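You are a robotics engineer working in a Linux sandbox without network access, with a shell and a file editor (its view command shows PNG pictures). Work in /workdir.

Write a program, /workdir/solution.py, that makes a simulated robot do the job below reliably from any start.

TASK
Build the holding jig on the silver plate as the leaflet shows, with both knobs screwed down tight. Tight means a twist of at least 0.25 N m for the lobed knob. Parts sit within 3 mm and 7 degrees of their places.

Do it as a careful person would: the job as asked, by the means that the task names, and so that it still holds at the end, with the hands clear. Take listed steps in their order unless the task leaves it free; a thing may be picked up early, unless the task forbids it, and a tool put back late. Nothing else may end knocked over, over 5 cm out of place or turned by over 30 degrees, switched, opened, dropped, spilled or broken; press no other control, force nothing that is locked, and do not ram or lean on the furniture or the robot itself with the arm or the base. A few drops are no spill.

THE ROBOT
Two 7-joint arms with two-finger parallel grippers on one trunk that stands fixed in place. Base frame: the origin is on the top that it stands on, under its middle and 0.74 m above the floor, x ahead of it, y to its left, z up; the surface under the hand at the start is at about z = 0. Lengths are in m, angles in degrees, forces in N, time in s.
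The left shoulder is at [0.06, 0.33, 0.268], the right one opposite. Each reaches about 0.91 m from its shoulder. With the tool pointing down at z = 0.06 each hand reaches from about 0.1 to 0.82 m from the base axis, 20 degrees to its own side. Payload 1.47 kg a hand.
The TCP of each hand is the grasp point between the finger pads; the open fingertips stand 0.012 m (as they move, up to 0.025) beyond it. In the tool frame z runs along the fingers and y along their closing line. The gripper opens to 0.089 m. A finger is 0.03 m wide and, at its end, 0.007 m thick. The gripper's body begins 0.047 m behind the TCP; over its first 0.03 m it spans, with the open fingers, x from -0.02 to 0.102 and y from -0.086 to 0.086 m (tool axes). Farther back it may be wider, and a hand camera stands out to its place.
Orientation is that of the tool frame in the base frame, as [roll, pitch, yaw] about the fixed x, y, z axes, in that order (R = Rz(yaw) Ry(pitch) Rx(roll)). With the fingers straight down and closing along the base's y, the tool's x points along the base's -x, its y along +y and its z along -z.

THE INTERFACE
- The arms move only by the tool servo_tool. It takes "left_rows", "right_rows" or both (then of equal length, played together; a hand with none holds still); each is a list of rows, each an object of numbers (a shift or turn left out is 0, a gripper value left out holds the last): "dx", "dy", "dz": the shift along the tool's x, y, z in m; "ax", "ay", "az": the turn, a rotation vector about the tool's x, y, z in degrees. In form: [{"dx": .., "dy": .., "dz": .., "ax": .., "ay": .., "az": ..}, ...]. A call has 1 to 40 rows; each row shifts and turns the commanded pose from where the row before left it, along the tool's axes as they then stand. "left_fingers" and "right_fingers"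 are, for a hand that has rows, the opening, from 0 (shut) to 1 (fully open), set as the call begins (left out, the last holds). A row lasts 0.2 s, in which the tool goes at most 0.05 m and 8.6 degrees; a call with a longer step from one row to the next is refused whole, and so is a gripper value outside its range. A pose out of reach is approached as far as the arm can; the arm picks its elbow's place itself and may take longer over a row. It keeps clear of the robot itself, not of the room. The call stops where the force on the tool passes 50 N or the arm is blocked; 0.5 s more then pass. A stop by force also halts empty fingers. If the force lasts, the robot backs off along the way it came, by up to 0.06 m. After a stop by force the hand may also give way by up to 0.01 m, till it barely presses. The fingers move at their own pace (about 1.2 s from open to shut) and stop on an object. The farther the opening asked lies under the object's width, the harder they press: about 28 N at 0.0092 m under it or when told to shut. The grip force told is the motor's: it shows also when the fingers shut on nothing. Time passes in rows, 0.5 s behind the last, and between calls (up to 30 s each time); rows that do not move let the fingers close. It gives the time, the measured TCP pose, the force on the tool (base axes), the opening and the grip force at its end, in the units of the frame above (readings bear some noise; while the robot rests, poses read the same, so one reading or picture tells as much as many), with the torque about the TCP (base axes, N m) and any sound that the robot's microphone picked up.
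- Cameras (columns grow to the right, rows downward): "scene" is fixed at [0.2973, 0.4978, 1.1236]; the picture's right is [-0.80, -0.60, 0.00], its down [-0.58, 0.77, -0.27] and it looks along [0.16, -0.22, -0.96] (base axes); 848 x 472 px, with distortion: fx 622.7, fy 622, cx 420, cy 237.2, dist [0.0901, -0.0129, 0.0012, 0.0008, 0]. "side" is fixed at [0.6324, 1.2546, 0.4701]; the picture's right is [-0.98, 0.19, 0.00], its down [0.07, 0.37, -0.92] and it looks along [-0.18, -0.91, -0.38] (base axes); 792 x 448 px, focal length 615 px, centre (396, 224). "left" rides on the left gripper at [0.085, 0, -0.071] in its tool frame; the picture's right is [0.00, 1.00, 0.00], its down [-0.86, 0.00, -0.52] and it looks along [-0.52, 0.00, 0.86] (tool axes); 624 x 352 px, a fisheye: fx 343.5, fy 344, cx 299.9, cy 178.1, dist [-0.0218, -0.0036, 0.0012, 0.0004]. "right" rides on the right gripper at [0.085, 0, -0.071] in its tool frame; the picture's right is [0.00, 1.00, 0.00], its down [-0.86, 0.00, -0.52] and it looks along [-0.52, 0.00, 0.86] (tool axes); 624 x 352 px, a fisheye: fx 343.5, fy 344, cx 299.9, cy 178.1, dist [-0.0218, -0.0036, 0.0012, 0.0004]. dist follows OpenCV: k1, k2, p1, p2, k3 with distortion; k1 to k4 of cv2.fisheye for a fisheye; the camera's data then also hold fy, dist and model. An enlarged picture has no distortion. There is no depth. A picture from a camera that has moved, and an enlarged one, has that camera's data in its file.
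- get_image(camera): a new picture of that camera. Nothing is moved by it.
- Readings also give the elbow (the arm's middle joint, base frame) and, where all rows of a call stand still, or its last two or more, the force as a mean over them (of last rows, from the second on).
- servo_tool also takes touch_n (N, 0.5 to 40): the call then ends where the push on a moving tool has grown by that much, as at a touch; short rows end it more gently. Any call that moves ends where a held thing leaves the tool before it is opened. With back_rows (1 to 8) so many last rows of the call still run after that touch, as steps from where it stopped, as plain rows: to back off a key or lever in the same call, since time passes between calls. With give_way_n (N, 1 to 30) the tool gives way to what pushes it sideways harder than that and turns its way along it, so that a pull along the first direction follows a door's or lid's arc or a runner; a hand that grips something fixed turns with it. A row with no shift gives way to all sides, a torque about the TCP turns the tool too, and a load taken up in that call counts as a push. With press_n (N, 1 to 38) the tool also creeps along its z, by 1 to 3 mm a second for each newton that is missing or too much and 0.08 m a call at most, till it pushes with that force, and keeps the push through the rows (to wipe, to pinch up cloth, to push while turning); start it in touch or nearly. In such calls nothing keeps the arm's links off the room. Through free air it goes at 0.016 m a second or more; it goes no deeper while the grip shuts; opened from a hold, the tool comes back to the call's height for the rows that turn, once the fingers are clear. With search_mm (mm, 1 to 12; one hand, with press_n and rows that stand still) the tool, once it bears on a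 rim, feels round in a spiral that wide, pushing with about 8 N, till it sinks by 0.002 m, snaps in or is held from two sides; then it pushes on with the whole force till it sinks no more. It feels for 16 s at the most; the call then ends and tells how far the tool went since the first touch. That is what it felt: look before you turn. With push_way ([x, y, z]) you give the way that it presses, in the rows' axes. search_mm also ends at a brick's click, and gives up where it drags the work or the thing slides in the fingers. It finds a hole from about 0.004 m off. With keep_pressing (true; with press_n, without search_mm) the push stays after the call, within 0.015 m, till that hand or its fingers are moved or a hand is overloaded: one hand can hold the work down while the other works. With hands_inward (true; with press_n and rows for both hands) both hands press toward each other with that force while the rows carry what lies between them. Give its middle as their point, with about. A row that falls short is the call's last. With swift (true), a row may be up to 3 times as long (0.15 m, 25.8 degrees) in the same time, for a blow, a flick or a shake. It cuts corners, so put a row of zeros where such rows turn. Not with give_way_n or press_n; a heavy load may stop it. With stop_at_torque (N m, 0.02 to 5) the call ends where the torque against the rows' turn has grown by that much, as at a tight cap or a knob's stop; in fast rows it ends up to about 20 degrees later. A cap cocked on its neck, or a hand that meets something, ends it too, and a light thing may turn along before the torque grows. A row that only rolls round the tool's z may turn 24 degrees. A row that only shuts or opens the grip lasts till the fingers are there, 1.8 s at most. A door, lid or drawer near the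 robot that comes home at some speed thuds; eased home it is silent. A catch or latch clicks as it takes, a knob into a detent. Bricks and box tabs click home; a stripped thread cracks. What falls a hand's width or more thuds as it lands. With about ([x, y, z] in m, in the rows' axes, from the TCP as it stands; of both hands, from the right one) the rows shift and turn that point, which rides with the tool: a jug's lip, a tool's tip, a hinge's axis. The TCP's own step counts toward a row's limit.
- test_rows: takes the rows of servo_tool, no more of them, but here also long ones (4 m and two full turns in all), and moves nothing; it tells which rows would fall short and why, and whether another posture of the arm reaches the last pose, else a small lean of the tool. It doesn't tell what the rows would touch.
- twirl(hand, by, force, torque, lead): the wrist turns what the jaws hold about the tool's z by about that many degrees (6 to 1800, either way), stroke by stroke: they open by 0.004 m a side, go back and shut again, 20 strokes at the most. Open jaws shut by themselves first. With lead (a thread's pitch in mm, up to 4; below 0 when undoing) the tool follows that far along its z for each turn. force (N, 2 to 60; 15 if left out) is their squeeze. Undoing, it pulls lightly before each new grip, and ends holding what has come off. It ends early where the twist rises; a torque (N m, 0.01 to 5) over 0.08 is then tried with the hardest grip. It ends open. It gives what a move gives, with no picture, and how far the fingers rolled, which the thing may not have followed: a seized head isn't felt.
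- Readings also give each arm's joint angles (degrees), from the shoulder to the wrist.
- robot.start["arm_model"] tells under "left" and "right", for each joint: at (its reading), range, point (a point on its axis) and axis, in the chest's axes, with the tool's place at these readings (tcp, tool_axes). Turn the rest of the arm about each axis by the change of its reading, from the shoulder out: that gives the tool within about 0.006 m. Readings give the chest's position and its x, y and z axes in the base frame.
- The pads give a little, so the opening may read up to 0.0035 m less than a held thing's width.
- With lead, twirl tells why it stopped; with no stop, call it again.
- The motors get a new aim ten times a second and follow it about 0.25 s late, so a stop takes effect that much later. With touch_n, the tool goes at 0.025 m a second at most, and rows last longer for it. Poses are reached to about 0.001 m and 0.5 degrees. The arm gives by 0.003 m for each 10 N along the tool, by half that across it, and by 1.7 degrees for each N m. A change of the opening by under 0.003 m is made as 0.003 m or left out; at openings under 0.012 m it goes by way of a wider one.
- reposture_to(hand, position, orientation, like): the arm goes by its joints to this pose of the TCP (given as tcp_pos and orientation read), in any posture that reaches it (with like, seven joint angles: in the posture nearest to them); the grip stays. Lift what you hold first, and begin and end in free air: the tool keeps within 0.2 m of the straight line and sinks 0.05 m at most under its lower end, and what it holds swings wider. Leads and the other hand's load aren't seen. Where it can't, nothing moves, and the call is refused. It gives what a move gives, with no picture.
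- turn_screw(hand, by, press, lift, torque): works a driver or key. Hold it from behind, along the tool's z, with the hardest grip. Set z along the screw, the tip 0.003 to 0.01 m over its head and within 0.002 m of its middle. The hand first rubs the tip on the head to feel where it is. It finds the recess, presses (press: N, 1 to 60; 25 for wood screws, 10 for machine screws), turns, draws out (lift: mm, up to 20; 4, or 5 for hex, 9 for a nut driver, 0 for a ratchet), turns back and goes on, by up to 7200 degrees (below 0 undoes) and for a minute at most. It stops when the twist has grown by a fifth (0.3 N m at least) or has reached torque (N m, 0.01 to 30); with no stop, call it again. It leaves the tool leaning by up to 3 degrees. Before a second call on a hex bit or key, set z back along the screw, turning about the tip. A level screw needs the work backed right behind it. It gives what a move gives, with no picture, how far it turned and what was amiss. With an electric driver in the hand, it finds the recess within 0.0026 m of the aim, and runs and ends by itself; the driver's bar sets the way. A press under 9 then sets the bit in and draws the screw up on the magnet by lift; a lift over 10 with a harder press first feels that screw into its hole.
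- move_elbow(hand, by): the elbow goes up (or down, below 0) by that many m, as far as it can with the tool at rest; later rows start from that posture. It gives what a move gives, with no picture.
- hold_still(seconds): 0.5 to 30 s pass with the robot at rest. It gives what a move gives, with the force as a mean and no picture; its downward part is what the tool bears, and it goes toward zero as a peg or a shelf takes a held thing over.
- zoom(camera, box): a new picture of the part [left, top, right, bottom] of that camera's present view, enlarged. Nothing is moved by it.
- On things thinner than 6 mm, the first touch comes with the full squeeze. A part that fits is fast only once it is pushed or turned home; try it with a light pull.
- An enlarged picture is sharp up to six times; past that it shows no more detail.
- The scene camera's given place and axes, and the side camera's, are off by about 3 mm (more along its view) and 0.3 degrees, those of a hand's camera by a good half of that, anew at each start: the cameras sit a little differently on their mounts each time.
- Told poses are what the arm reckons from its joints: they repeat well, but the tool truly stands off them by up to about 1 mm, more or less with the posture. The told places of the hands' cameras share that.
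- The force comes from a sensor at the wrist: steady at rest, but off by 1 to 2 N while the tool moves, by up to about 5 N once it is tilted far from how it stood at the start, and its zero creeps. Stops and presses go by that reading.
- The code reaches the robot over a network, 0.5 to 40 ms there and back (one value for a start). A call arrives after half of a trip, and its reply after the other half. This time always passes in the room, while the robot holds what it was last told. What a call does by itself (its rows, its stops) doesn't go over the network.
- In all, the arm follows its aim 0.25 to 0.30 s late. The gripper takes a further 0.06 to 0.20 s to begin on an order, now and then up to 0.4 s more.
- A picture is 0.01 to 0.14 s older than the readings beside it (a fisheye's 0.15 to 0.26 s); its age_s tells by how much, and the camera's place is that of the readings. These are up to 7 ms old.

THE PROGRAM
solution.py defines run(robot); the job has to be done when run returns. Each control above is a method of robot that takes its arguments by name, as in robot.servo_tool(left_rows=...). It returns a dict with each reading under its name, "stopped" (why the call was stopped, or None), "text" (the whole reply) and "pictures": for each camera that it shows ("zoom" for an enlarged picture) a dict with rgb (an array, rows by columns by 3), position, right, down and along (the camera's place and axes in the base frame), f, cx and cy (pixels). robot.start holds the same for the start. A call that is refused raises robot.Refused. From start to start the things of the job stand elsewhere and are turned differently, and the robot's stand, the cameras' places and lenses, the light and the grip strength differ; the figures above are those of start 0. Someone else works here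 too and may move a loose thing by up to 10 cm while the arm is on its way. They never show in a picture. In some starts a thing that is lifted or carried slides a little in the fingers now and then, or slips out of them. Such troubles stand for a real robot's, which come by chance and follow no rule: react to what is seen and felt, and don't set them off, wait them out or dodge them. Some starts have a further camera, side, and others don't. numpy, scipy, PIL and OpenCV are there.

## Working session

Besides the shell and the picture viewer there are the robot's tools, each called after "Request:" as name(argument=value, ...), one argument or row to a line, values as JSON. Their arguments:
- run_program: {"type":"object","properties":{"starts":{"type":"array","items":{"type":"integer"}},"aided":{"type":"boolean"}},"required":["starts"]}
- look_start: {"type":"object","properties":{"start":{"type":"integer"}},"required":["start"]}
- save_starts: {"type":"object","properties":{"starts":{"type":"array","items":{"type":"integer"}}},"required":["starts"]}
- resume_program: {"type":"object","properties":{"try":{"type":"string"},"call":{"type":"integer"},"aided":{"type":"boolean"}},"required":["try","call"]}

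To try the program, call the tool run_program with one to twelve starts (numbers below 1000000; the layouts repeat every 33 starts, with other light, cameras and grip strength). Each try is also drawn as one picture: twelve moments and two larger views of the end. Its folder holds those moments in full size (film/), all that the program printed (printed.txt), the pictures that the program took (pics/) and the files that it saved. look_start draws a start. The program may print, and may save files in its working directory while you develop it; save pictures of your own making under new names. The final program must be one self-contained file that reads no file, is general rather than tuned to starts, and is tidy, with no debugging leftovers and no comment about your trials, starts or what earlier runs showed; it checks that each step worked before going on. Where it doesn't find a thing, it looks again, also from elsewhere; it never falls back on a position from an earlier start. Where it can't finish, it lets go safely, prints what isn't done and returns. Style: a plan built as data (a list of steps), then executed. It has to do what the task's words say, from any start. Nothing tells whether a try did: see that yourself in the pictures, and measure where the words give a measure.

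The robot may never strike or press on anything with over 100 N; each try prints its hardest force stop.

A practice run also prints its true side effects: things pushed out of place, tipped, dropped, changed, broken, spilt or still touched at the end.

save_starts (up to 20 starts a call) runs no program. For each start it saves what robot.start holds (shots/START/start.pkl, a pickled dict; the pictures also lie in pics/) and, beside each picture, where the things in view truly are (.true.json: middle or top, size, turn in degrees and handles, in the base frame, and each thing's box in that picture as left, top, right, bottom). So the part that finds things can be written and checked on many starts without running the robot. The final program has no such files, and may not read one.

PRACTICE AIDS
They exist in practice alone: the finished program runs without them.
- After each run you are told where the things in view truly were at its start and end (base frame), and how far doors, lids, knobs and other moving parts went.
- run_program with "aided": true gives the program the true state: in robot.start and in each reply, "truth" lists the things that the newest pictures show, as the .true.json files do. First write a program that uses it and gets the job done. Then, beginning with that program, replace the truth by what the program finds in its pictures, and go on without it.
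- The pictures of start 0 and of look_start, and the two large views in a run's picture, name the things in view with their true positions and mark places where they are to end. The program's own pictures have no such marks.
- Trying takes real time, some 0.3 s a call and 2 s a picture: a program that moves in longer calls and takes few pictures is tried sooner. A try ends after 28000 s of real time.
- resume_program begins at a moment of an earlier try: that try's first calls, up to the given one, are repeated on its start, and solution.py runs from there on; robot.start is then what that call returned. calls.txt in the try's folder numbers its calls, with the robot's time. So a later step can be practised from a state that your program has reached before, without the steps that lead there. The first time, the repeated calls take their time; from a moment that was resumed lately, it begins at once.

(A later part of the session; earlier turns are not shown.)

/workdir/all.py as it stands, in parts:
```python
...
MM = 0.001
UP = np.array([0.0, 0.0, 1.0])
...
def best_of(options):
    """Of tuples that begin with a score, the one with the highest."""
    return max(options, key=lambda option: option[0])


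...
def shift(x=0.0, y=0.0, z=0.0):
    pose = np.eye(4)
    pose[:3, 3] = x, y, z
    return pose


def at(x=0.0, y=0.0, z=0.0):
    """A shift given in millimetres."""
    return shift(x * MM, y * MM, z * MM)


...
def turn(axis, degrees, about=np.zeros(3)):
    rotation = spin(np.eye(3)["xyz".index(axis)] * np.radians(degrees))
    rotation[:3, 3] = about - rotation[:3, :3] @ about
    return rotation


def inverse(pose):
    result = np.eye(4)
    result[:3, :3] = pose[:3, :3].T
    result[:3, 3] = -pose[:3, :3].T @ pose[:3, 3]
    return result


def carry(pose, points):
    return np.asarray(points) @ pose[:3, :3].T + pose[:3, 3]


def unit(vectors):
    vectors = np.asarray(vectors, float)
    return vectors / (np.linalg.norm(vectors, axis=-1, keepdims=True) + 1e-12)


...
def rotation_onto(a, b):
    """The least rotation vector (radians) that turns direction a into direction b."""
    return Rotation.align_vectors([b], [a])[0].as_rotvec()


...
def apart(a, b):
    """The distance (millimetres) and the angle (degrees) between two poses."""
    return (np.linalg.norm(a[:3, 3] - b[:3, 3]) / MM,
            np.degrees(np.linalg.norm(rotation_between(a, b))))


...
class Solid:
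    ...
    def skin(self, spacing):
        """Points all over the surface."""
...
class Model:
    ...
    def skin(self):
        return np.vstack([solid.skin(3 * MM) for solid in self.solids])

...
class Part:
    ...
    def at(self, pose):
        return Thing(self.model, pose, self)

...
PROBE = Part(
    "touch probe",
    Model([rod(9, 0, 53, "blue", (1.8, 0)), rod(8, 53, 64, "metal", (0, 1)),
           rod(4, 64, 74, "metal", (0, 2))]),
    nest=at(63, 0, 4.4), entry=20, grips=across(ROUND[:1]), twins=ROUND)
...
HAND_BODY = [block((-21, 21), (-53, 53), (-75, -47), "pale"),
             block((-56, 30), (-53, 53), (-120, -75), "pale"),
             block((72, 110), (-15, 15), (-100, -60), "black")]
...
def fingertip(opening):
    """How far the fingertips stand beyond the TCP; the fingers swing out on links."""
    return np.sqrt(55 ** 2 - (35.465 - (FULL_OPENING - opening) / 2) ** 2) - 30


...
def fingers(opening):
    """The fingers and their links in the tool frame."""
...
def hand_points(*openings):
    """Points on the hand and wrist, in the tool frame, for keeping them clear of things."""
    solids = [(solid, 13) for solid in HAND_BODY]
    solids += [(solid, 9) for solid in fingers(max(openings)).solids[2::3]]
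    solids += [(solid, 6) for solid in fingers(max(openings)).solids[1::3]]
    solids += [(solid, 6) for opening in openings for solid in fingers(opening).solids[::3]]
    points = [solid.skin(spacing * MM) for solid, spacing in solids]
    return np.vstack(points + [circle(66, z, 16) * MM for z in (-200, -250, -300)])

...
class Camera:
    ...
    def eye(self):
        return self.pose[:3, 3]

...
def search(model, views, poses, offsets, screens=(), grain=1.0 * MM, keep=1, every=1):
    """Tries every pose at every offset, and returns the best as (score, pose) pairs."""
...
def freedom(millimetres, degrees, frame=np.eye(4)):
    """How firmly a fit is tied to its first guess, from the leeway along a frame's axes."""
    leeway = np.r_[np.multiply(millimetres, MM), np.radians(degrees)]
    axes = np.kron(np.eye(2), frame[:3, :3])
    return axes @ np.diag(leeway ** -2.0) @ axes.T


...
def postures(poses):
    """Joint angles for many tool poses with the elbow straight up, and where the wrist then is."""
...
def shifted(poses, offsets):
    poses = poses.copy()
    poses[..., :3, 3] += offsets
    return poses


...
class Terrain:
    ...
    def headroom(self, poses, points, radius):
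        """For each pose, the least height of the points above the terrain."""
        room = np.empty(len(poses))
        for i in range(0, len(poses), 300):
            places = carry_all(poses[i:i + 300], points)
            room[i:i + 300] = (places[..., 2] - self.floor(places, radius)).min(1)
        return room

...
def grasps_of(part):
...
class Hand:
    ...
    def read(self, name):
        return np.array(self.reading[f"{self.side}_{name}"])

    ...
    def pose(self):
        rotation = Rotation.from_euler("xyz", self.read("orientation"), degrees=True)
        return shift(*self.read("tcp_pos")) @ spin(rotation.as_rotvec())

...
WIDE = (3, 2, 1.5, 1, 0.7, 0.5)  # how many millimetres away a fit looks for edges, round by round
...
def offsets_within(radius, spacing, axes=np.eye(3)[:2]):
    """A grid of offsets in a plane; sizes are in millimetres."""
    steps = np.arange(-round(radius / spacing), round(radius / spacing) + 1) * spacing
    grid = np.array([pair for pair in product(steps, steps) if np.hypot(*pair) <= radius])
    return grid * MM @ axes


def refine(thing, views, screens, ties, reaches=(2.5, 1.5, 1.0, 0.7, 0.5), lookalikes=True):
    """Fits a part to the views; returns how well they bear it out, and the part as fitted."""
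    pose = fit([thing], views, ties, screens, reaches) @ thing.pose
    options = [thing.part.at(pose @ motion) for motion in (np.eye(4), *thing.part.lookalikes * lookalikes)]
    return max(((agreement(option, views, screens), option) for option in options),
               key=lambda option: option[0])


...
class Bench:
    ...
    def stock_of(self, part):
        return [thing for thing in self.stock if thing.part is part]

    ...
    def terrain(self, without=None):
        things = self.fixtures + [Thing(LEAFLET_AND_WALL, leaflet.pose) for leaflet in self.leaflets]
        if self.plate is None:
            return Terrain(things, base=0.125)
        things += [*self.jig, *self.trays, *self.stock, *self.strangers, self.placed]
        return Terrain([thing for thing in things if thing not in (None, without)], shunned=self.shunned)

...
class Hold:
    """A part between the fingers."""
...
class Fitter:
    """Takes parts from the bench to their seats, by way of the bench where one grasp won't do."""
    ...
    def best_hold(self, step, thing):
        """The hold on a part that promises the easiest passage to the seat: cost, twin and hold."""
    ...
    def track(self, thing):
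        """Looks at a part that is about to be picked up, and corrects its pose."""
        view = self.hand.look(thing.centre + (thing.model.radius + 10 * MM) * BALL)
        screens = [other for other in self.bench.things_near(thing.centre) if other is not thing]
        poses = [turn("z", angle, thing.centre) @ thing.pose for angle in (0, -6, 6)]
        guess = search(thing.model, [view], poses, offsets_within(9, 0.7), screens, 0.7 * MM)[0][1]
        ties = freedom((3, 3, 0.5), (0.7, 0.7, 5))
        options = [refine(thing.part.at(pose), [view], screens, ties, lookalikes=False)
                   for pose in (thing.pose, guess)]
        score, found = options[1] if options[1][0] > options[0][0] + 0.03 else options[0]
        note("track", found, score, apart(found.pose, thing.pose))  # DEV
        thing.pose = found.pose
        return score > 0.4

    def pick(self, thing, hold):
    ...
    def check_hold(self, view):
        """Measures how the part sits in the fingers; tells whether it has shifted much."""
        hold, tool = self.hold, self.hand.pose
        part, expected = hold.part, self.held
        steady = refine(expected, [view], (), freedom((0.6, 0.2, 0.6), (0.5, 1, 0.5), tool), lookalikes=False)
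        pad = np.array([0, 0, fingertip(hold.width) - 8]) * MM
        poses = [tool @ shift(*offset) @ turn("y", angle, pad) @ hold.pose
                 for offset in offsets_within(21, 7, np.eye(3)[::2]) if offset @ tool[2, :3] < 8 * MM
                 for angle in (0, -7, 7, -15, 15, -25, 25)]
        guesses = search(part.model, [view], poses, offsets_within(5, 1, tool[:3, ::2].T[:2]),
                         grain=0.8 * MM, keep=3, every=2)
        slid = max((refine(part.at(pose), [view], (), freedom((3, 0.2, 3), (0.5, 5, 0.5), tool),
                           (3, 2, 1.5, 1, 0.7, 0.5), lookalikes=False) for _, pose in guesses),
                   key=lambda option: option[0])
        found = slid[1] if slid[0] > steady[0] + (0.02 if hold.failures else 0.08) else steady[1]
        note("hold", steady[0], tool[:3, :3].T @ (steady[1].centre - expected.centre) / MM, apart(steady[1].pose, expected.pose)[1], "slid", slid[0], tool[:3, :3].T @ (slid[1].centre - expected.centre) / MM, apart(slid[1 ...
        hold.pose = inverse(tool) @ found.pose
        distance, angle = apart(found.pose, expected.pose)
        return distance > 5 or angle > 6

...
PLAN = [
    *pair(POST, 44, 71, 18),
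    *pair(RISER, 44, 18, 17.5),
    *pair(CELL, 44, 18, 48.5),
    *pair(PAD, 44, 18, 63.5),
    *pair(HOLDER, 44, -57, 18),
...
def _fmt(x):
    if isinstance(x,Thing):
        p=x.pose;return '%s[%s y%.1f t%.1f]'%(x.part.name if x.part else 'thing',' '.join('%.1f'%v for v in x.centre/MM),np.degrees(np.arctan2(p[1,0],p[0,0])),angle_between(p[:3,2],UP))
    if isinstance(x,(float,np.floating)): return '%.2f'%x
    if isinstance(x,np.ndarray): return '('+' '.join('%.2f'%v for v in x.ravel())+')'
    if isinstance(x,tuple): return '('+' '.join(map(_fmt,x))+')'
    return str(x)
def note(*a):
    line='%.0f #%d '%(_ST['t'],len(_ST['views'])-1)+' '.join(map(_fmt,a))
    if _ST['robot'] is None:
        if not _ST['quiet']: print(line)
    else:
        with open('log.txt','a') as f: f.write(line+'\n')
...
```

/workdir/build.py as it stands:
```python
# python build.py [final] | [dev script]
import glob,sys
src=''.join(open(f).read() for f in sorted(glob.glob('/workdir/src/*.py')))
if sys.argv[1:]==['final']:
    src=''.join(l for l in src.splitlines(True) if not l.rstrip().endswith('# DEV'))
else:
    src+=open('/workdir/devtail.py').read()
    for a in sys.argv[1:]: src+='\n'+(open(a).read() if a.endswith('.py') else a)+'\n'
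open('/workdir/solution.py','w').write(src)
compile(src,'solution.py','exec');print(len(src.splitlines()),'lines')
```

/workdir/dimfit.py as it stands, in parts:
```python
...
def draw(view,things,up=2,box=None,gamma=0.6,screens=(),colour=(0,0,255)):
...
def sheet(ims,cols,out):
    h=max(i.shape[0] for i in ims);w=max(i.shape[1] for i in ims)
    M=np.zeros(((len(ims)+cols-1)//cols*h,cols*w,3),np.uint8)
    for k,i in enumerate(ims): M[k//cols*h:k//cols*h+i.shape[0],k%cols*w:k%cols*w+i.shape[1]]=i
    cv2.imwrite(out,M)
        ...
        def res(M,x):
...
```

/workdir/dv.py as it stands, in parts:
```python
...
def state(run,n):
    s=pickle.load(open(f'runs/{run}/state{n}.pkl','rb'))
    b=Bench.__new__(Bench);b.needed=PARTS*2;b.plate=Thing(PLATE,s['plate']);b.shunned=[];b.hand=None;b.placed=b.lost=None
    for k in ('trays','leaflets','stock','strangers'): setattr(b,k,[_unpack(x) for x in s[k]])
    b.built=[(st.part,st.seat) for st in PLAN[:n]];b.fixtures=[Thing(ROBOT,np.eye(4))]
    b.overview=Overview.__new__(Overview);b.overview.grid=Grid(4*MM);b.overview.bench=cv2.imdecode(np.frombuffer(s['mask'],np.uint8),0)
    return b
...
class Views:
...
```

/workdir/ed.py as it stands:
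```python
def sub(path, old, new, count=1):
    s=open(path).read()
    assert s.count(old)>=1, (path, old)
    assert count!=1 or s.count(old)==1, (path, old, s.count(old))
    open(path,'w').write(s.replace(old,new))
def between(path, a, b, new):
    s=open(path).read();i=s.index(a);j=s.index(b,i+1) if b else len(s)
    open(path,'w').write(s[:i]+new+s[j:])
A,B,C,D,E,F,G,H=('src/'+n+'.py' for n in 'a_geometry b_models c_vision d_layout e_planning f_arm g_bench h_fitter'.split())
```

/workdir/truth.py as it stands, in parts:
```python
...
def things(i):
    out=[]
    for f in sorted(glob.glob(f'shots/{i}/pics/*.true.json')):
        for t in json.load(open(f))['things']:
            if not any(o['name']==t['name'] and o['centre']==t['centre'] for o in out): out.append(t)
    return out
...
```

```bash
cd /workdir && for s in 33 37; do echo == $s; grep -B9 -A7 "would not go in" runs/015_start$s/log.txt | cut -c1-190; done; echo == 40; grep -B3 -A12 "track lobed knob.*0.48" runs/015_start40/log.txt | cut -c1-190; grep -h " laid " runs/015_*/log.txt | awk '{print $0}' | awk '$(NF-1)>3' | cut -c1-120
```

```text
== 33
362 #35 follow 1.88 0.45
363 #36 sight (-0.82 -0.54 -0.08)
363 #36 hold 0.72 (0.26 -0.01 0.93) 0.73 slid 0.72 (0.01 -0.02 1.29) 1.11
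364 #36 felt 28.24
366 #36 pushed 1 27.62 (-0.50 1.90 3.50) (0.77 1.47)
377 #36 pushed 0 13.77 (1.00 0.50 2.10) (26.40 -8.70)
379 #36 pushed 1 13.59 (1.60 -1.10 1.80) (26.49 -8.08)
390 #36 pushed 2 12.31 (5.00 3.50 0.70) (32.76 -2.61)
392 #36 follow 2.40 0.38
392 #36 SETBACK riser block the riser block would not go in
393 #36 deliver inf 21.79 riser block[462.0 628.0 21.4 y90.0 t4.4]
398 #37 hold 0.91 (-0.39 0.30 -0.19) 0.49 slid 0.92 (-0.69 0.35 0.21) 0.80
403 #37 laid riser block[450.8 626.5 17.9 y88.8 t33.7] 6.61 33.91
411 #37 sites (463.55 618.52 0.00) (450.76 626.48 17.89)
420 #39 identify 2 riser block[462.3 629.6 19.3 y84.6 t35.6] 0.41
420 #39 identify 2 riser block[462.5 625.6 20.1 y89.7 t0.5] 0.86
420 #39 sites (458.51 594.75 0.00) (450.76 626.48 17.89)
--
951 #88 track touch probe[634.8 518.1 41.3 y-77.6 t0.1] 0.70 (0.37 0.59)
956 #88 grip 17.80 18 (0.19 0.06 -0.53) (1.40 0.30 0.90)
962 #89 sight (-0.23 -0.62 -0.26)
962 #89 hold 0.44 (-0.17 0.11 -0.10) 0.17 slid 0.52 (3.59 0.12 -6.89) 30.59
965 #89 felt 25.56
967 #89 pushed 1 25.66 (1.70 0.40 0.50) (-1.23 0.26)
985 #89 pushed 0 22.98 (1.40 2.10 1.30) (-0.09 1.32)
987 #89 pushed 1 23.22 (1.10 2.00 2.40) (-0.03 1.76)
1005 #89 pushed 2 22.27 (0.80 0.40 0.90) (0.45 1.39)
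1006 #89 SETBACK touch probe the touch probe would not go in
1010 #90 sight (-0.38 -0.18 -0.28)
1010 #90 hold 0.44 (0.11 -0.04 0.05) 0.18 slid 0.52 (-11.74 0.07 2.38) 11.58
1016 #91 sight (0.08 0.17 0.13)
1016 #91 hold 0.47 (0.09 0.08 -0.06) 0.04 slid 0.49 (-20.12 0.20 -2.80) 24.64
1018 #91 felt 32.58
1020 #91 pushed 1 31.90 (1.00 1.70 1.80) (-0.31 -0.35)
1027 #91 pushed 0 23.61 (1.40 1.60 1.10) (1.10 -0.84)
1029 #91 pushed 1 23.75 (2.60 1.10 1.70) (-0.23 -0.60)
1047 #91 pushed 2 23.36 (2.10 1.10 2.00) (-1.33 -1.16)
1049 #91 follow 0.70 0.77
1049 #91 SETBACK touch probe the touch probe would not go in
1052 #91 follow 1.95 0.65
1052 #92 sight (-0.10 -0.05 0.18)
1052 #92 hold 0.46 (0.09 0.33 0.10) 0.13 slid 0.51 (-8.72 -0.18 8.01) 26.66
1060 #93 sight (-0.11 -0.18 -0.22)
1060 #93 hold 0.44 (-0.18 -0.24 0.01) 0.21 slid 0.57 (9.21 -0.10 13.10) 10.36
1063 #93 follow 2.04 0.50
1063 #94 sight (-0.38 -0.31 -0.17)
== 37
175 #20 === STEP 3 right riser block
175 #20 choose riser block[255.2 -59.0 20.2 y144.4 t0.1] 4.63 grasp (-0.00 -13.84 31.78) 20.00 36
180 #21 track riser block[255.7 -58.4 19.7 y-34.8 t0.2] 0.89 (0.89 0.83)
185 #21 grip 35.90 36 (-0.45 0.11 -0.69) (0.20 -0.10 0.10)
194 #22 sight (0.58 -0.90 0.52)
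194 #22 hold 0.80 (0.24 -0.17 0.49) 0.33 slid 0.74 (-1.89 0.14 2.14) 0.75
196 #22 felt 10.18
198 #22 pushed 1 10.20 (-0.10 -0.10 1.00) (0.07 0.61)
216 #22 pushed 2 10.30 (0.40 0.10 0.70) (0.66 3.09)
218 #22 SETBACK riser block the riser block would not go in
222 #23 sight (0.32 -0.59 0.31)
222 #23 hold 0.85 (-0.36 0.04 0.03) 0.11 slid 0.76 (-2.17 -0.18 1.43) 0.46
225 #23 felt 10.74
227 #23 pushed 1 10.74 (0.60 0.20 0.90) (0.46 0.54)
245 #23 pushed 2 10.81 (1.40 0.00 0.90) (1.22 3.56)
247 #23 SETBACK riser block the riser block would not go in
248 #23 deliver inf 20.30 riser block[462.0 628.0 21.5 y-120.0 t4.7]
255 #24 hold 0.85 (0.43 0.31 -0.08) 0.42 slid 0.84 (0.40 0.30 -0.04) 0.45
260 #24 laid riser block[452.0 634.9 17.9 y-118.7 t33.7] 6.60 33.95
268 #24 sites (458.97 631.54 0.00) (312.21 -5.12 0.00) (-182.71 -244.24 0.00) (-176.01 -278.27 0.00) (452.05 634.93 17.89)
277 #26 identify 2 None 0
277 #26 identify 2 riser block[463.0 630.4 20.1 y-119.9 t0.3] 0.80
277 #26 sites (447.18 607.07 0.00) (312.21 -5.12 0.00) (-182.71 -244.24 0.00) (-176.01 -278.27 0.00) (452.05 634.93 17.89)
== 40
956 #84 === STEP 19 right lobed knob
956 #84 choose lobed knob[206.9 231.4 33.1 y-121.7 t0.0] 13.69 grasp (-7.86 -4.54 29.45) 30.00 38
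961 #84 follow 2.22 0.35
961 #85 track lobed knob[199.2 239.0 33.3 y131.4 t0.2] 0.48 (10.90 13.08)
967 #85 grip 36.00 38 (0.36 0.25 -0.43) (0.00 -0.80 0.40)
969 #85 deliver inf 10.12 lobed knob[446.0 644.0 11.0 y-90.0 t0.0]
976 #85 follow 2.68 0.36
976 #86 hold 0.42 (0.18 0.10 0.11) 0.47 slid 0.53 (-0.84 -0.03 -4.20) 17.71
976 #86 deliver inf 10.50 lobed knob[446.0 644.0 12.3 y179.9 t2.3]
980 #87 hold 0.51 (-0.11 -0.02 -0.12) 0.38 slid 0.51 (-4.17 0.07 5.31) 1.22
984 #87 laid lobed knob[445.6 643.7 10.9 y-179.6 t0.0] 9.97 2.27
991 #87 follow 2.82 0.51
993 #87 sites (441.08 631.58 0.00) (658.62 549.61 22.40) (788.17 567.64 22.40) (297.42 310.88 22.40) (243.37 281.33 22.40) (383.29 183.90 22.40) (191.74 150.94 22.40) (289.21 98.21 0.00) (10
998 #87 follow 2.30 0.14
1001 #89 identify 2 lobed knob[443.7 641.0 10.1 y-131.7 t0.4] 0.41
1001 #89 identify 2 lobed knob[446.2 640.6 13.5 y-123.3 t46.8] 0.69
403 #37 laid riser block[450.8 626.5 17.9 y88.8 t33.7] 6.61 33.91
660 #61 laid probe holder[452.2 612.8 22.8 y7.2 t30.6] 9.37 38.63
701 #65 laid probe holder[457.0 634.2 22.8 y-88.8 t30.6] 4.58 18.18
477 #52 laid probe holder[476.2 599.7 22.8 y30.0 t30.6] 3.34 9.45
733 #78 laid brass washer[477.5 596.2 3.0 y120.1 t0.0] 4.11 10.08
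260 #24 laid riser block[452.0 634.9 17.9 y-118.7 t33.7] 6.60 33.95
212 #26 laid riser block[474.9 627.0 17.9 y-88.6 t33.7] 6.58 33.91
753 #79 laid brass washer[462.8 628.2 3.0 y-59.8 t0.0] 4.99 0.15
328 #31 laid riser block[450.9 632.8 17.9 y-121.4 t33.7] 6.44 33.80
569 #55 laid probe holder[458.3 634.5 22.8 y29.6 t30.6] 6.08 19.20
456 #48 laid probe holder[452.2 640.1 22.8 y-119.7 t30.6] 6.37 18.93
984 #87 laid lobed knob[445.6 643.7 10.9 y-179.6 t0.0] 9.97 2.27
246 #25 laid riser block[456.7 637.8 17.9 y29.7 t33.7] 6.32 33.39
783 #87 laid brass washer[461.5 629.4 3.0 y-30.0 t180.0] 3.75 9.79
```

```bash
cd /workdir && sed -n '/STEP 3 /,/STEP 4 /p' runs/015_start33/log.txt | cut -c1-170 | head -8;  sed -n '/STEP 10 /,/STEP 11 /p' runs/015_start33/log.txt | cut -c1-170 | tail -12; sed -n '/STEP 3 /,/STEP 4 /p' runs/015_start37/log.txt | cut -c1-170 | tail -14; awk '$1>355 && $1<393' runs/015_start33/moves.txt | cut -c1-150; cat > t.py <<'E'
exec(open('dv.py').read())
ims=[]
for run,i in (('015_start33',35),('015_start33',36),('015_start37',21),('015_start37',22),('015_start33',89),('015_start33',92),('015_start40',85),('015_start40',86)):
    v=Views(run)[i];ims.append(draw(v,v.things[:1],up=400,box=np.array([0,0,*v.size]),gamma=.45))
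sheet(ims,4,'v/a.png')
E
python t.py
```

```text
286 #29 === STEP 3 right riser block
286 #29 choose riser block[654.2 374.3 17.4 y-144.4 t90.0] 21.58 grasp (11.50 0.00 14.23) 90.00 36
291 #30 track riser block[654.4 374.0 16.9 y29.3 t90.0] 0.91 (0.66 0.03)
296 #30 grip 35.90 36 (-0.30 -0.16 0.55) (0.50 0.00 0.10)
298 #30 deliver inf 25.18 riser block[462.0 628.0 18.0 y-60.0 t90.0]
303 #31 hold 0.89 (0.25 0.10 -0.28) 0.46 slid 0.89 (0.31 0.10 -0.35) 0.59
308 #31 laid riser block[462.7 628.9 18.0 y86.8 t90.0] 0.72 0.34
310 #31 choose riser block[462.7 628.9 18.0 y86.8 t90.0] 15.22 grasp (-10.70 0.00 46.77) 30.00 36
1060 #93 sight (-0.11 -0.18 -0.22)
1060 #93 hold 0.44 (-0.18 -0.24 0.01) 0.21 slid 0.57 (9.21 -0.10 13.10) 10.36
1063 #93 follow 2.04 0.50
1063 #94 sight (-0.38 -0.31 -0.17)
1063 #94 hold 0.60 (0.69 0.03 0.44) 0.66 slid 0.78 (11.12 -0.01 0.32) 24.29
1067 #95 sight (-0.04 -0.25 -0.14)
1067 #95 hold 0.77 (0.30 0.23 -0.11) 0.08 slid 0.69 (-11.49 0.22 2.23) 26.60
1071 #95 felt -1.07
1073 #95 pressed -1.05 (0.80 -0.20 1.10)
1076 #96 sight (0.32 0.63 -0.11)
1076 #96 measure 0.69 (0.26 -0.06 0.36) 1.39 0.68
1076 #96 === STEP 11 right touch probe
277 #26 sites (447.18 607.07 0.00) (312.21 -5.12 0.00) (-182.71 -244.24 0.00) (-176.01 -278.27 0.00) (452.05 634.93 17.89)
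277 #26 choose riser block[463.0 630.4 20.1 y-119.9 t0.3] 4.63 grasp (-0.00 -13.84 31.78) 20.00 36
282 #27 track riser block[462.4 630.9 19.8 y60.1 t0.5] 0.91 (0.75 0.63)
287 #27 grip 35.90 36 (-0.89 -0.14 -0.34) (0.60 0.00 0.00)
296 #27 follow 2.13 0.45
296 #28 sight (0.45 -0.88 0.05)
296 #28 hold 0.84 (-0.31 0.00 -0.10) 0.71 slid 0.84 (-0.54 0.00 0.08) 0.81
298 #28 felt 9.66
300 #28 pushed 1 8.87 (-0.30 2.00 0.90) (-0.27 -1.11)
304 #28 pushed 0 0.04 (0.70 0.10 0.70) (-0.15 -1.90)
306 #28 pressed 0.06 (0.50 -0.40 1.00)
310 #29 sight (0.49 -0.83 0.30)
310 #29 measure 0.90 (-0.16 -0.56 -0.31) 0.38 0.90
310 #29 === STEP 4 left load cell
355.6 servo_tool {'left_rows': 7} -> [0.4086, 0.6402, 0.0625] F[2.0, -0.2, 1.7] M[0.29, 0.45, -0.14] gap35.9 q[-82, 33, 18, 117, 52, 67, -144] left jo
361.6 servo_tool {'left_rows': 27} -> [0.4296, 0.2871, 0.0953] F[1.1, 0.9, 0.0] M[-0.16, 0.21, 0.01] gap35.9 q[-38, -17, 54, 159, -37, 21, -85] left j
362.7 move_elbow {'hand': 'left', 'by': 0.2} -> [0.4296, 0.2872, 0.0953] F[1.1, 0.7, 0.4] M[-0.17, 0.23, 0.02] gap35.9 q[-28, -13, 43, 158, -46, 24, -
364.1 servo_tool {'left_rows': 12, 'touch_n': 5} -> [0.427, 0.286, 0.0937] F[1.1, 1.3, 0.2] M[-0.23, 0.22, -0.01] gap35.9 q[-27, -14, 43, 158, -45, 24
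365.1 servo_tool {'left_rows': 2, 'press_n': 12, 'push_way': [0.49, -0.01, 0.87]} -> [0.4277, 0.2853, 0.0929] F[-7.3, 3.6, 16.8] M[-0.8, 0.57, -0.2] g
366.1 servo_tool {'left_rows': 4, 'touch_n': 1} -> [0.4277, 0.2851, 0.0932] F[-0.5, 1.9, 3.5] M[-0.34, 0.31, -0.07] gap35.9 q[-27, -13, 42, 158, -45, 
376.4 servo_tool {'left_rows': 2, 'press_n': 12, 'push_way': [0.48, -0.0, 0.87], 'search_mm': 3} -> [0.4048, 0.2804, 0.0804] F[2.0, -1.5, 0.2] M[-0.09
377.4 servo_tool {'left_rows': 4, 'touch_n': 1} -> [0.405, 0.2805, 0.0802] F[1.0, 0.5, 2.1] M[-0.19, 0.21, 0.01] gap35.9 q[-17, -15, 30, 164, -32, 16,
378.3 servo_tool {'left_rows': 2, 'press_n': 12, 'push_way': [0.37, 0.05, 0.93]} -> [0.4054, 0.2799, 0.0798] F[-8.9, 1.1, 16.4] M[-0.58, 0.03, -0.35] 
379.4 servo_tool {'left_rows': 4, 'touch_n': 1} -> [0.4051, 0.2803, 0.08] F[1.6, -1.1, 1.8] M[-0.08, 0.29, -0.01] gap35.9 q[-18, -15, 30, 164, -33, 15
388.7 servo_tool {'left_rows': 2, 'press_n': 12, 'push_way': [0.37, 0.06, 0.93], 'search_mm': 3} -> [0.4047, 0.2709, 0.0786] F[7.0, 3.9, 2.3] M[-0.09,
389.6 servo_tool {'left_rows': 4, 'touch_n': 1} -> [0.4044, 0.2717, 0.0787] F[5.0, 3.5, 0.7] M[-0.02, 0.02, 0.04] gap35.9 q[-17, -14, 31, 164, -34, 16
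391.6 servo_tool {'left_rows': 7} -> [0.4255, 0.2846, 0.0928] F[1.2, 0.9, -0.3] M[-0.15, 0.21, 0.01] gap35.9 q[-24, -13, 39, 158, -45, 24, -79] left j
```

View /workdir/v/a.png

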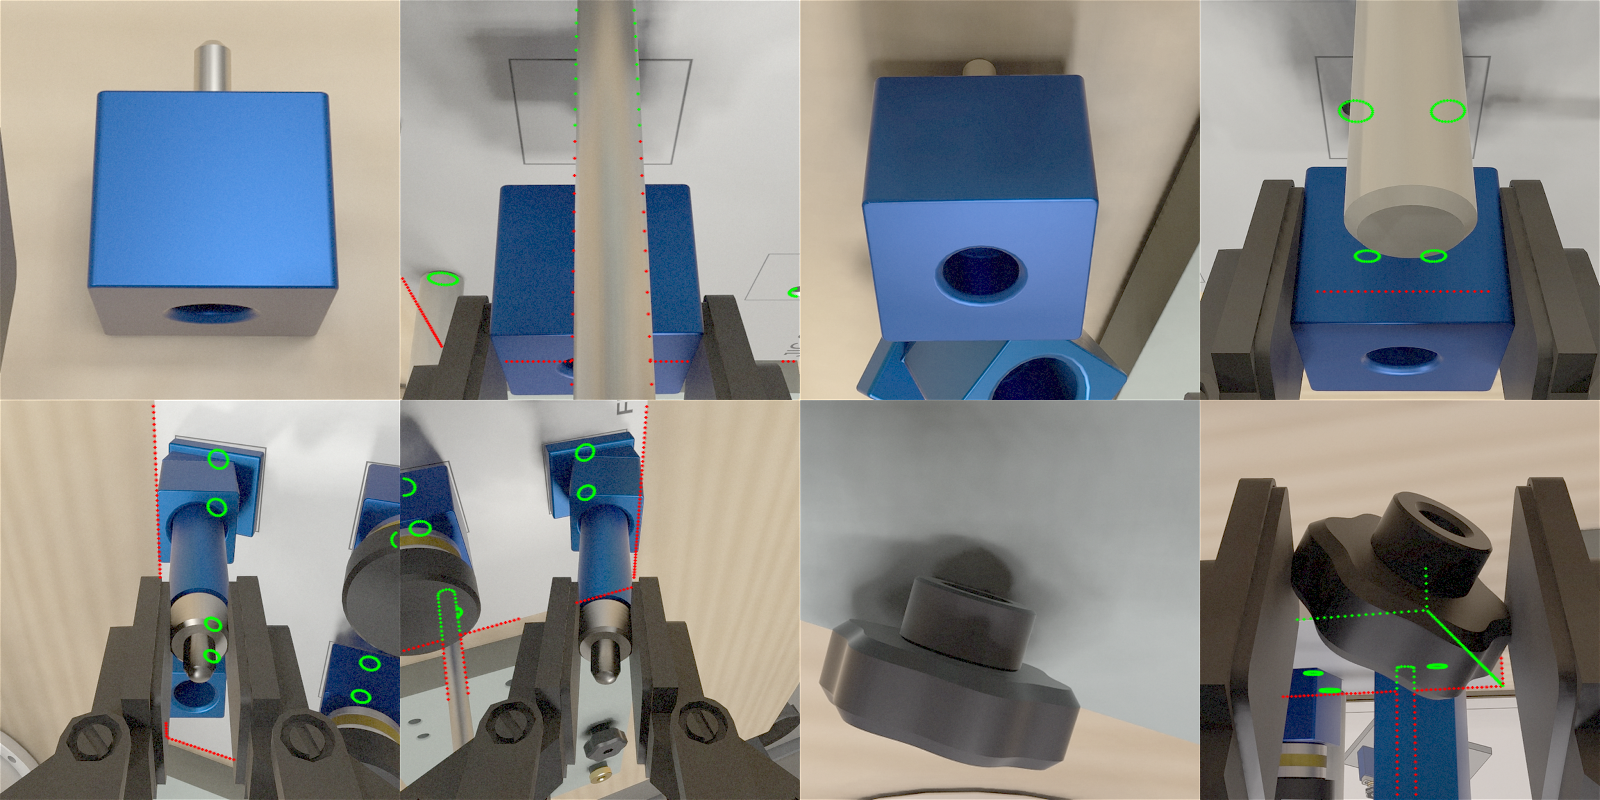

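```bash
cd /workdir && cat > t.py <<'E'
exec(open('dv.py').read())
V=Views('015_start33');v=V[36];pl=v.things[0].pose
tool=v.tool.copy();tool[:3,3]=(0.427,0.286,0.0937)
tops=carry(pl,np.array([[100,18,120],[-100,18,120],[44,71,80],[-44,71,80]])*MM)
print(carry(inverse(tool),tops)/MM, inverse(tool)[:3,:3]@UP, tool[:3,2])
F=np.array([-7.3,3.6,16.8])-(1.1,.7,.4);M=np.array([-.8,.57,-.2])-(-.17,.23,.02)
r=np.cross(F,M)/(F@F);print('line of action (tool)',tool[:3,:3].T@r/MM,tool[:3,:3].T@unit(F), M@unit(F))
b=state('015_start33',3);ter=b.terrain()
print(ter.headroom(tool[None],hand_points(36,46),2)/MM, carry(tool,np.array([0,0,-.247])))
print(postures(tool[None]))
E
python t.py; sed -n '/STEP 3 /,/STEP 4 /p' runs/015_start33/log.txt | cut -c1-170 | sed -n 8,24p; awk '$1>361 && $1<366' runs/015_start33/moves.txt | cut -c1-500
```

```text
[[  25.19    0.37  -44.73]
 [-148.36   -1.01   54.66]
 [  -3.25  -53.08   17.56]
 [ -79.61  -53.69   61.29]] [-0.5   0.   -0.87] [ 0.35  0.36 -0.87]
line of action (tool) [ 33.98 -11.84 -16.07] [-0.26  0.43 -0.86] 0.14314142053210546
[7.42] [0.34 0.2  0.31]
(array([[ 14.78,  -9.56,  -0.  , 156.4 , -58.09,  30.6 , -69.29]]), array([[0.31, 0.26, 0.32]]))
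310 #31 choose riser block[462.7 628.9 18.0 y86.8 t90.0] 15.22 grasp (-10.70 0.00 46.77) 30.00 36
316 #32 track riser block[461.7 629.1 17.5 y-35.0 t90.4] 0.87 (1.07 0.49)
321 #32 grip 35.90 36 (0.40 -0.28 -0.09) (2.30 -0.60 2.70)
323 #32 deliver inf 21.50 riser block[462.0 628.0 21.5 y-120.0 t5.0]
326 #32 SETBACK riser block the move was stopped in row 9 (left hand): the held thing left the tool; the commanded pose is now the measured one
332 #32 follow 1.89 0.28
332 #32 sites (433.67 611.28 0.00) (458.56 609.69 20.00)
338 #32 follow 4.73 0.42
341 #34 identify 2 riser block[444.2 609.5 49.5 y154.9 t56.1] 0.31
341 #34 identify 2 riser block[435.8 615.6 17.5 y86.5 t90.3] 0.82
341 #34 sites (439.94 590.02 0.00) (458.56 609.69 20.00)
341 #34 choose riser block[435.8 615.6 17.5 y86.5 t90.3] 15.75 grasp (-10.70 0.00 46.77) 30.00 36
349 #35 track riser block[435.6 615.5 17.2 y-93.1 t90.4] 0.88 (0.46 0.69)
354 #35 grip 35.90 36 (0.04 0.29 0.28) (1.50 0.40 2.50)
362 #35 follow 1.88 0.45
363 #36 sight (-0.82 -0.54 -0.08)
363 #36 hold 0.72 (0.26 -0.01 0.93) 0.73 slid 0.72 (0.01 -0.02 1.29) 1.11
361.6 servo_tool {'left_rows': 27} -> [0.4296, 0.2871, 0.0953] F[1.1, 0.9, 0.0] M[-0.16, 0.21, 0.01] gap35.9 q[-38, -17, 54, 159, -37, 21, -85] left joints allow a turn about the tool's z of: [100.0, -290.0]
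362.7 move_elbow {'hand': 'left', 'by': 0.2} -> [0.4296, 0.2872, 0.0953] F[1.1, 0.7, 0.4] M[-0.17, 0.23, 0.02] gap35.9 q[-28, -13, 43, 158, -46, 24, -78] left hand out of reach, approached as far as the arm can: row 1
364.1 servo_tool {'left_rows': 12, 'touch_n': 5} -> [0.427, 0.286, 0.0937] F[1.1, 1.3, 0.2] M[-0.23, 0.22, -0.01] gap35.9 q[-27, -14, 43, 158, -45, 24, -79] left joints allow a turn about the tool's z of: [100.0, -330.0] | stopped in row 3 (left hand): the force on the tool changed by as much as was asked; the commanded pose now lies on the row's line, as far along as the tool got
365.1 servo_tool {'left_rows': 2, 'press_n': 12, 'push_way': [0.49, -0.01, 0.87]} -> [0.4277, 0.2853, 0.0929] F[-7.3, 3.6, 16.8] M[-0.8, 0.57, -0.2] gap35.9 q[-27, -13, 42, 158, -44, 23, -80] left joints allow a turn about the tool's z of: [100.0, -330.0]
```

```bash
cd /workdir && cat > e1.py <<'E'
from ed import *
sub(B,'''    solids = [(solid, 13) for solid in HAND_BODY]
    solids += [(solid, 9) for solid in fingers(max(openings)).solids[2::3]]
    solids += [(solid, 6) for solid in fingers(max(openings)).solids[1::3]]
    solids += [(solid, 6) for opening in openings for solid in fingers(opening).solids[::3]]
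    points = [solid.skin(spacing * MM) for solid, spacing in solids]
    return''','''    pads = [solid for opening in openings for solid in fingers(opening).solids[::3]]
    others = HAND_BODY + [solid for solid in fingers(max(openings)).solids if solid not in pads]
    points = [solid.skin(6 * MM) for solid in pads] + [solid.skin(7.5 * MM) for solid in others]
    return''')
sub(H,'''        note("track", found, score, apart(found.pose, thing.pose))  # DEV
        thing.pose = found.pose
        return score > 0.4
''','''        note("track", found, score, apart(found.pose, thing.pose))  # DEV
        distance, thing.pose = apart(found.pose, thing.pose)[0], found.pose
        return score > (0.4 if distance < 4 else 0.6)
''')
sub(H,'for angle in (0, -7, 7, -15, 15, -25, 25)]','for angle in (0, -7, 7, -15, 15, -25, 25, -36, 36, -48, 48)]')
sub(H,'grain=0.8 * MM, keep=3, every=2)','grain=0.8 * MM, keep=5, every=2)')
E
python e1.py; cat > t.py <<'E'
exec(open('dv.py').read())
print(len(hand_points(36,46)))
V=Views('015_start33');v=V[36];pl=v.things[0].pose
b=state('015_start33',3);ter=b.terrain()
tool=v.tool.copy();tool[:3,3]=(0.427,0.286,0.0937-0.028)
rng=np.random.default_rng(0)
T=np.array([shifted(tool,np.r_[rng.uniform(-.006,.006,2),0]) for _ in range(200)])
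print(np.sort(ter.headroom(T,hand_points(36,46),2)/MM)[[0,100,190,199]])
f=Fitter.__new__(Fitter)
for n in (0,3,8,10,14,16,18):
    b=state('015_start33',n);f.bench=b
    for th in b.stock_of(PLAN[n].part):
        t=time.time();c=f.best_hold(PLAN[n],th);print(n,_fmt(th),round(c[0],1),round(time.time()-t,1))
# the swung probe
for i in (89,90,91,92):
    v=V[i];st=PLAN[10];tool=v.tool
    class Hh: pass
    f.hand=Hh();f.hand.pose=tool
    seat=v.things[0].pose@st.seat@at(z=40)
    g=grasps_of(PROBE)[[0]];g.widths[0]=18
    f.hold=Hold(PROBE,g,inverse(tool)@seat);t=time.time();f.check_hold(v);print(time.time()-t)
E
timeout 550 python t.py
```

```text
2952
[-26.63 -23.95 -16.58 -11.48]
0 stop post[591.3 477.1 47.5 y-137.0 t0.0] 3.0 1.0
0 stop post[144.0 50.7 47.4 y-137.9 t0.0] 3.3 0.7
3 riser block[654.2 374.3 17.4 y-144.4 t90.0] 27.9 0.6
8 probe holder[830.5 449.5 16.8 y57.6 t109.6] 29.5 0.5
8 probe holder[304.7 -62.5 16.4 y5.9 t110.0] 17.7 0.2
10 touch probe[635.1 518.1 41.3 y-137.0 t0.0] 3.1 0.7
10 touch probe[188.4 90.7 41.3 y-138.1 t0.0] 3.5 0.5
14 clamp arm[743.6 619.2 32.4 y-136.9 t0.0] 6.1 0.4
14 clamp arm[298.0 189.6 32.4 y-138.2 t0.0] 4.9 0.1
16 brass washer[696.1 662.2 32.4 y-137.0 t0.0] 5.8 0.3
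16 brass washer[251.9 233.5 32.3 y-138.0 t0.0] 7.2 0.2
18 lobed knob[631.6 602.5 33.3 y-107.0 t0.0] 2.1 0.1
18 lobed knob[186.7 175.0 33.2 y-108.2 t0.0] 13.1 0.1
0 #-1 hold 0.44 (0.06 0.05 0.05) 1.25 slid 0.59 (8.68 -0.38 4.40) 53.98
0.38422608375549316
0 #-1 hold 0.43 (0.05 0.14 0.12) 0.15 slid 0.60 (14.66 -0.00 -5.70) 50.46
0.3964996337890625
0 #-1 hold 0.50 (0.36 0.23 0.26) 0.08 slid 0.51 (22.29 -0.18 8.31) 52.94
0.38900017738342285
0 #-1 hold 0.52 (0.40 0.07 0.41) 0.24 slid 0.56 (2.95 -0.08 2.57) 1.75
0.38964056968688965
```

```bash
cd /workdir && grep -h -A4 "grip 1[78]\.[0-9]* 18" runs/015_*/log.txt | grep " hold " | awk '{printf "%s/%s ", $4, $10}'; cat > t.py <<'E'
exec(open('dv.py').read())
V=Views('015_start33');ims=[]
for i in (89,90,92,94):
    v=V[i];st=PLAN[10];tool=v.tool
    seat=v.things[0].pose@st.seat@at(z=40);hp=inverse(tool)@seat
    pad=np.array([0,0,fingertip(18)-8])*MM;res=[]
    for a in range(-60,61,10):
        poses=[tool@shift(*o)@turn('y',a,pad)@hp for o in offsets_within(28,7,np.eye(3)[::2])]
        gs=search(PROBE.model,[v],poses,offsets_within(5,1,tool[:3,::2].T[:2]),grain=.8*MM,keep=3,every=2)
        s,th=best_of([refine(PROBE.at(p),[v],(),freedom((3,.2,3),(.5,5,.5),tool),WIDE,False) for _,p in gs])
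        res.append((s,th));print(i,a,round(gs[0][0],2),round(s,2),tool[:3,:3].T@(th.centre-carry(seat,PROBE.model.centre))/MM,np.degrees(rotation_onto(seat[:3,2],th.pose[:3,2]))@tool[:3,1]) if i<91 else 0
    for th in (PROBE.at(seat),best_of(res)[1]): ims.append(draw(v,[th],up=400,box=np.array([.2,.15,.8,.75])*v.size[0],gamma=.45))
sheet(ims,4,'v/a.png')
E
timeout 550 python t.py
```

```text
0.44/0.52 0.78/0.79 0.78/0.79 0.77/0.74 0.66/0.74 0.57/0.81 0.74/0.74 0.74/0.75 0.73/0.71 0.75/0.78 0.76/0.78 0.77/0.79 0.78/0.78 0.63/0.80 0.68/0.53 0.77/0.76 0.77/0.77 0.79/0.79 0.77/0.79 0.76/0.76 0.77/0.78 0.66/0.70 0.74/0.73 0.77/0.78 0.69/0.75 0.75/0.66 0.76/0.60 0.73/0.71 0.72/0.77 0.74/0.77 0.76/0.66 0.70/0.63 0.72/0.74 0.79/0.79 0.74/0.51 0.75/0.75 0.63/0.77 0.53/0.66 89 -60 0.46 0.49 [-9.84 -0.08  4.7 ] -59.15267358847279
89 -50 0.43 0.51 [28.64  0.12  5.88] -48.85796391178868
89 -40 0.43 0.45 [19.8   0.    7.68] -39.16895583252912
89 -30 0.47 0.53 [-19.4   -0.03 -20.4 ] -32.53457790296497
89 -20 0.48 0.54 [-23.56   0.19 -11.33] -20.228586061139925
89 -10 0.48 0.59 [-22.55   0.08  -8.85] -10.055229025225952
89 0 0.49 0.59 [-23.58   0.13 -14.04] 0.3612381787123766
89 10 0.49 0.56 [  6.32   0.06 -12.76] 9.796520653230653
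89 20 0.54 0.57 [  9.28  -0.05 -11.92] 19.59163957713136
89 30 0.53 0.57 [  9.     0.06 -18.39] 30.16972372641806
89 40 0.52 0.52 [  5.47   0.12 -15.72] 40.03833213860611
89 50 0.52 0.6 [ 8.66 -0.37  4.38] 54.406103125985354
89 60 0.53 0.58 [10.96 -0.12  1.99] 61.00231569101307
90 -60 0.47 0.54 [22.35  0.06 10.08] -61.02132854742967
90 -50 0.44 0.54 [28.12  0.    6.1 ] -50.828317982024366
90 -40 0.41 0.49 [17.03 -0.06 12.34] -42.881976094238226
90 -30 0.46 0.53 [-18.56   0.01 -20.26] -32.798626282271414
90 -20 0.46 0.54 [-25.63   0.07 -10.46] -19.487416580026785
90 -10 0.46 0.59 [-27.02   0.07 -14.73] -12.077373814524213
90 0 0.45 0.5 [-8.31  0.06 -0.2 ] 8.482614668481288
90 10 0.48 0.53 [-32.31   0.46   5.19] 9.641072258622376
90 20 0.53 0.5 [-23.57   0.16   2.35] 20.654791023087025
90 30 0.52 0.53 [-22.76   0.17   3.19] 29.42364111891282
90 40 0.52 0.61 [16.93  0.1  -9.47] 40.837283986912695
90 50 0.52 0.59 [15.78  0.   -8.55] 51.56242558223854
90 60 0.54 0.61 [11.8   0.07  1.49] 62.842489814937636
```

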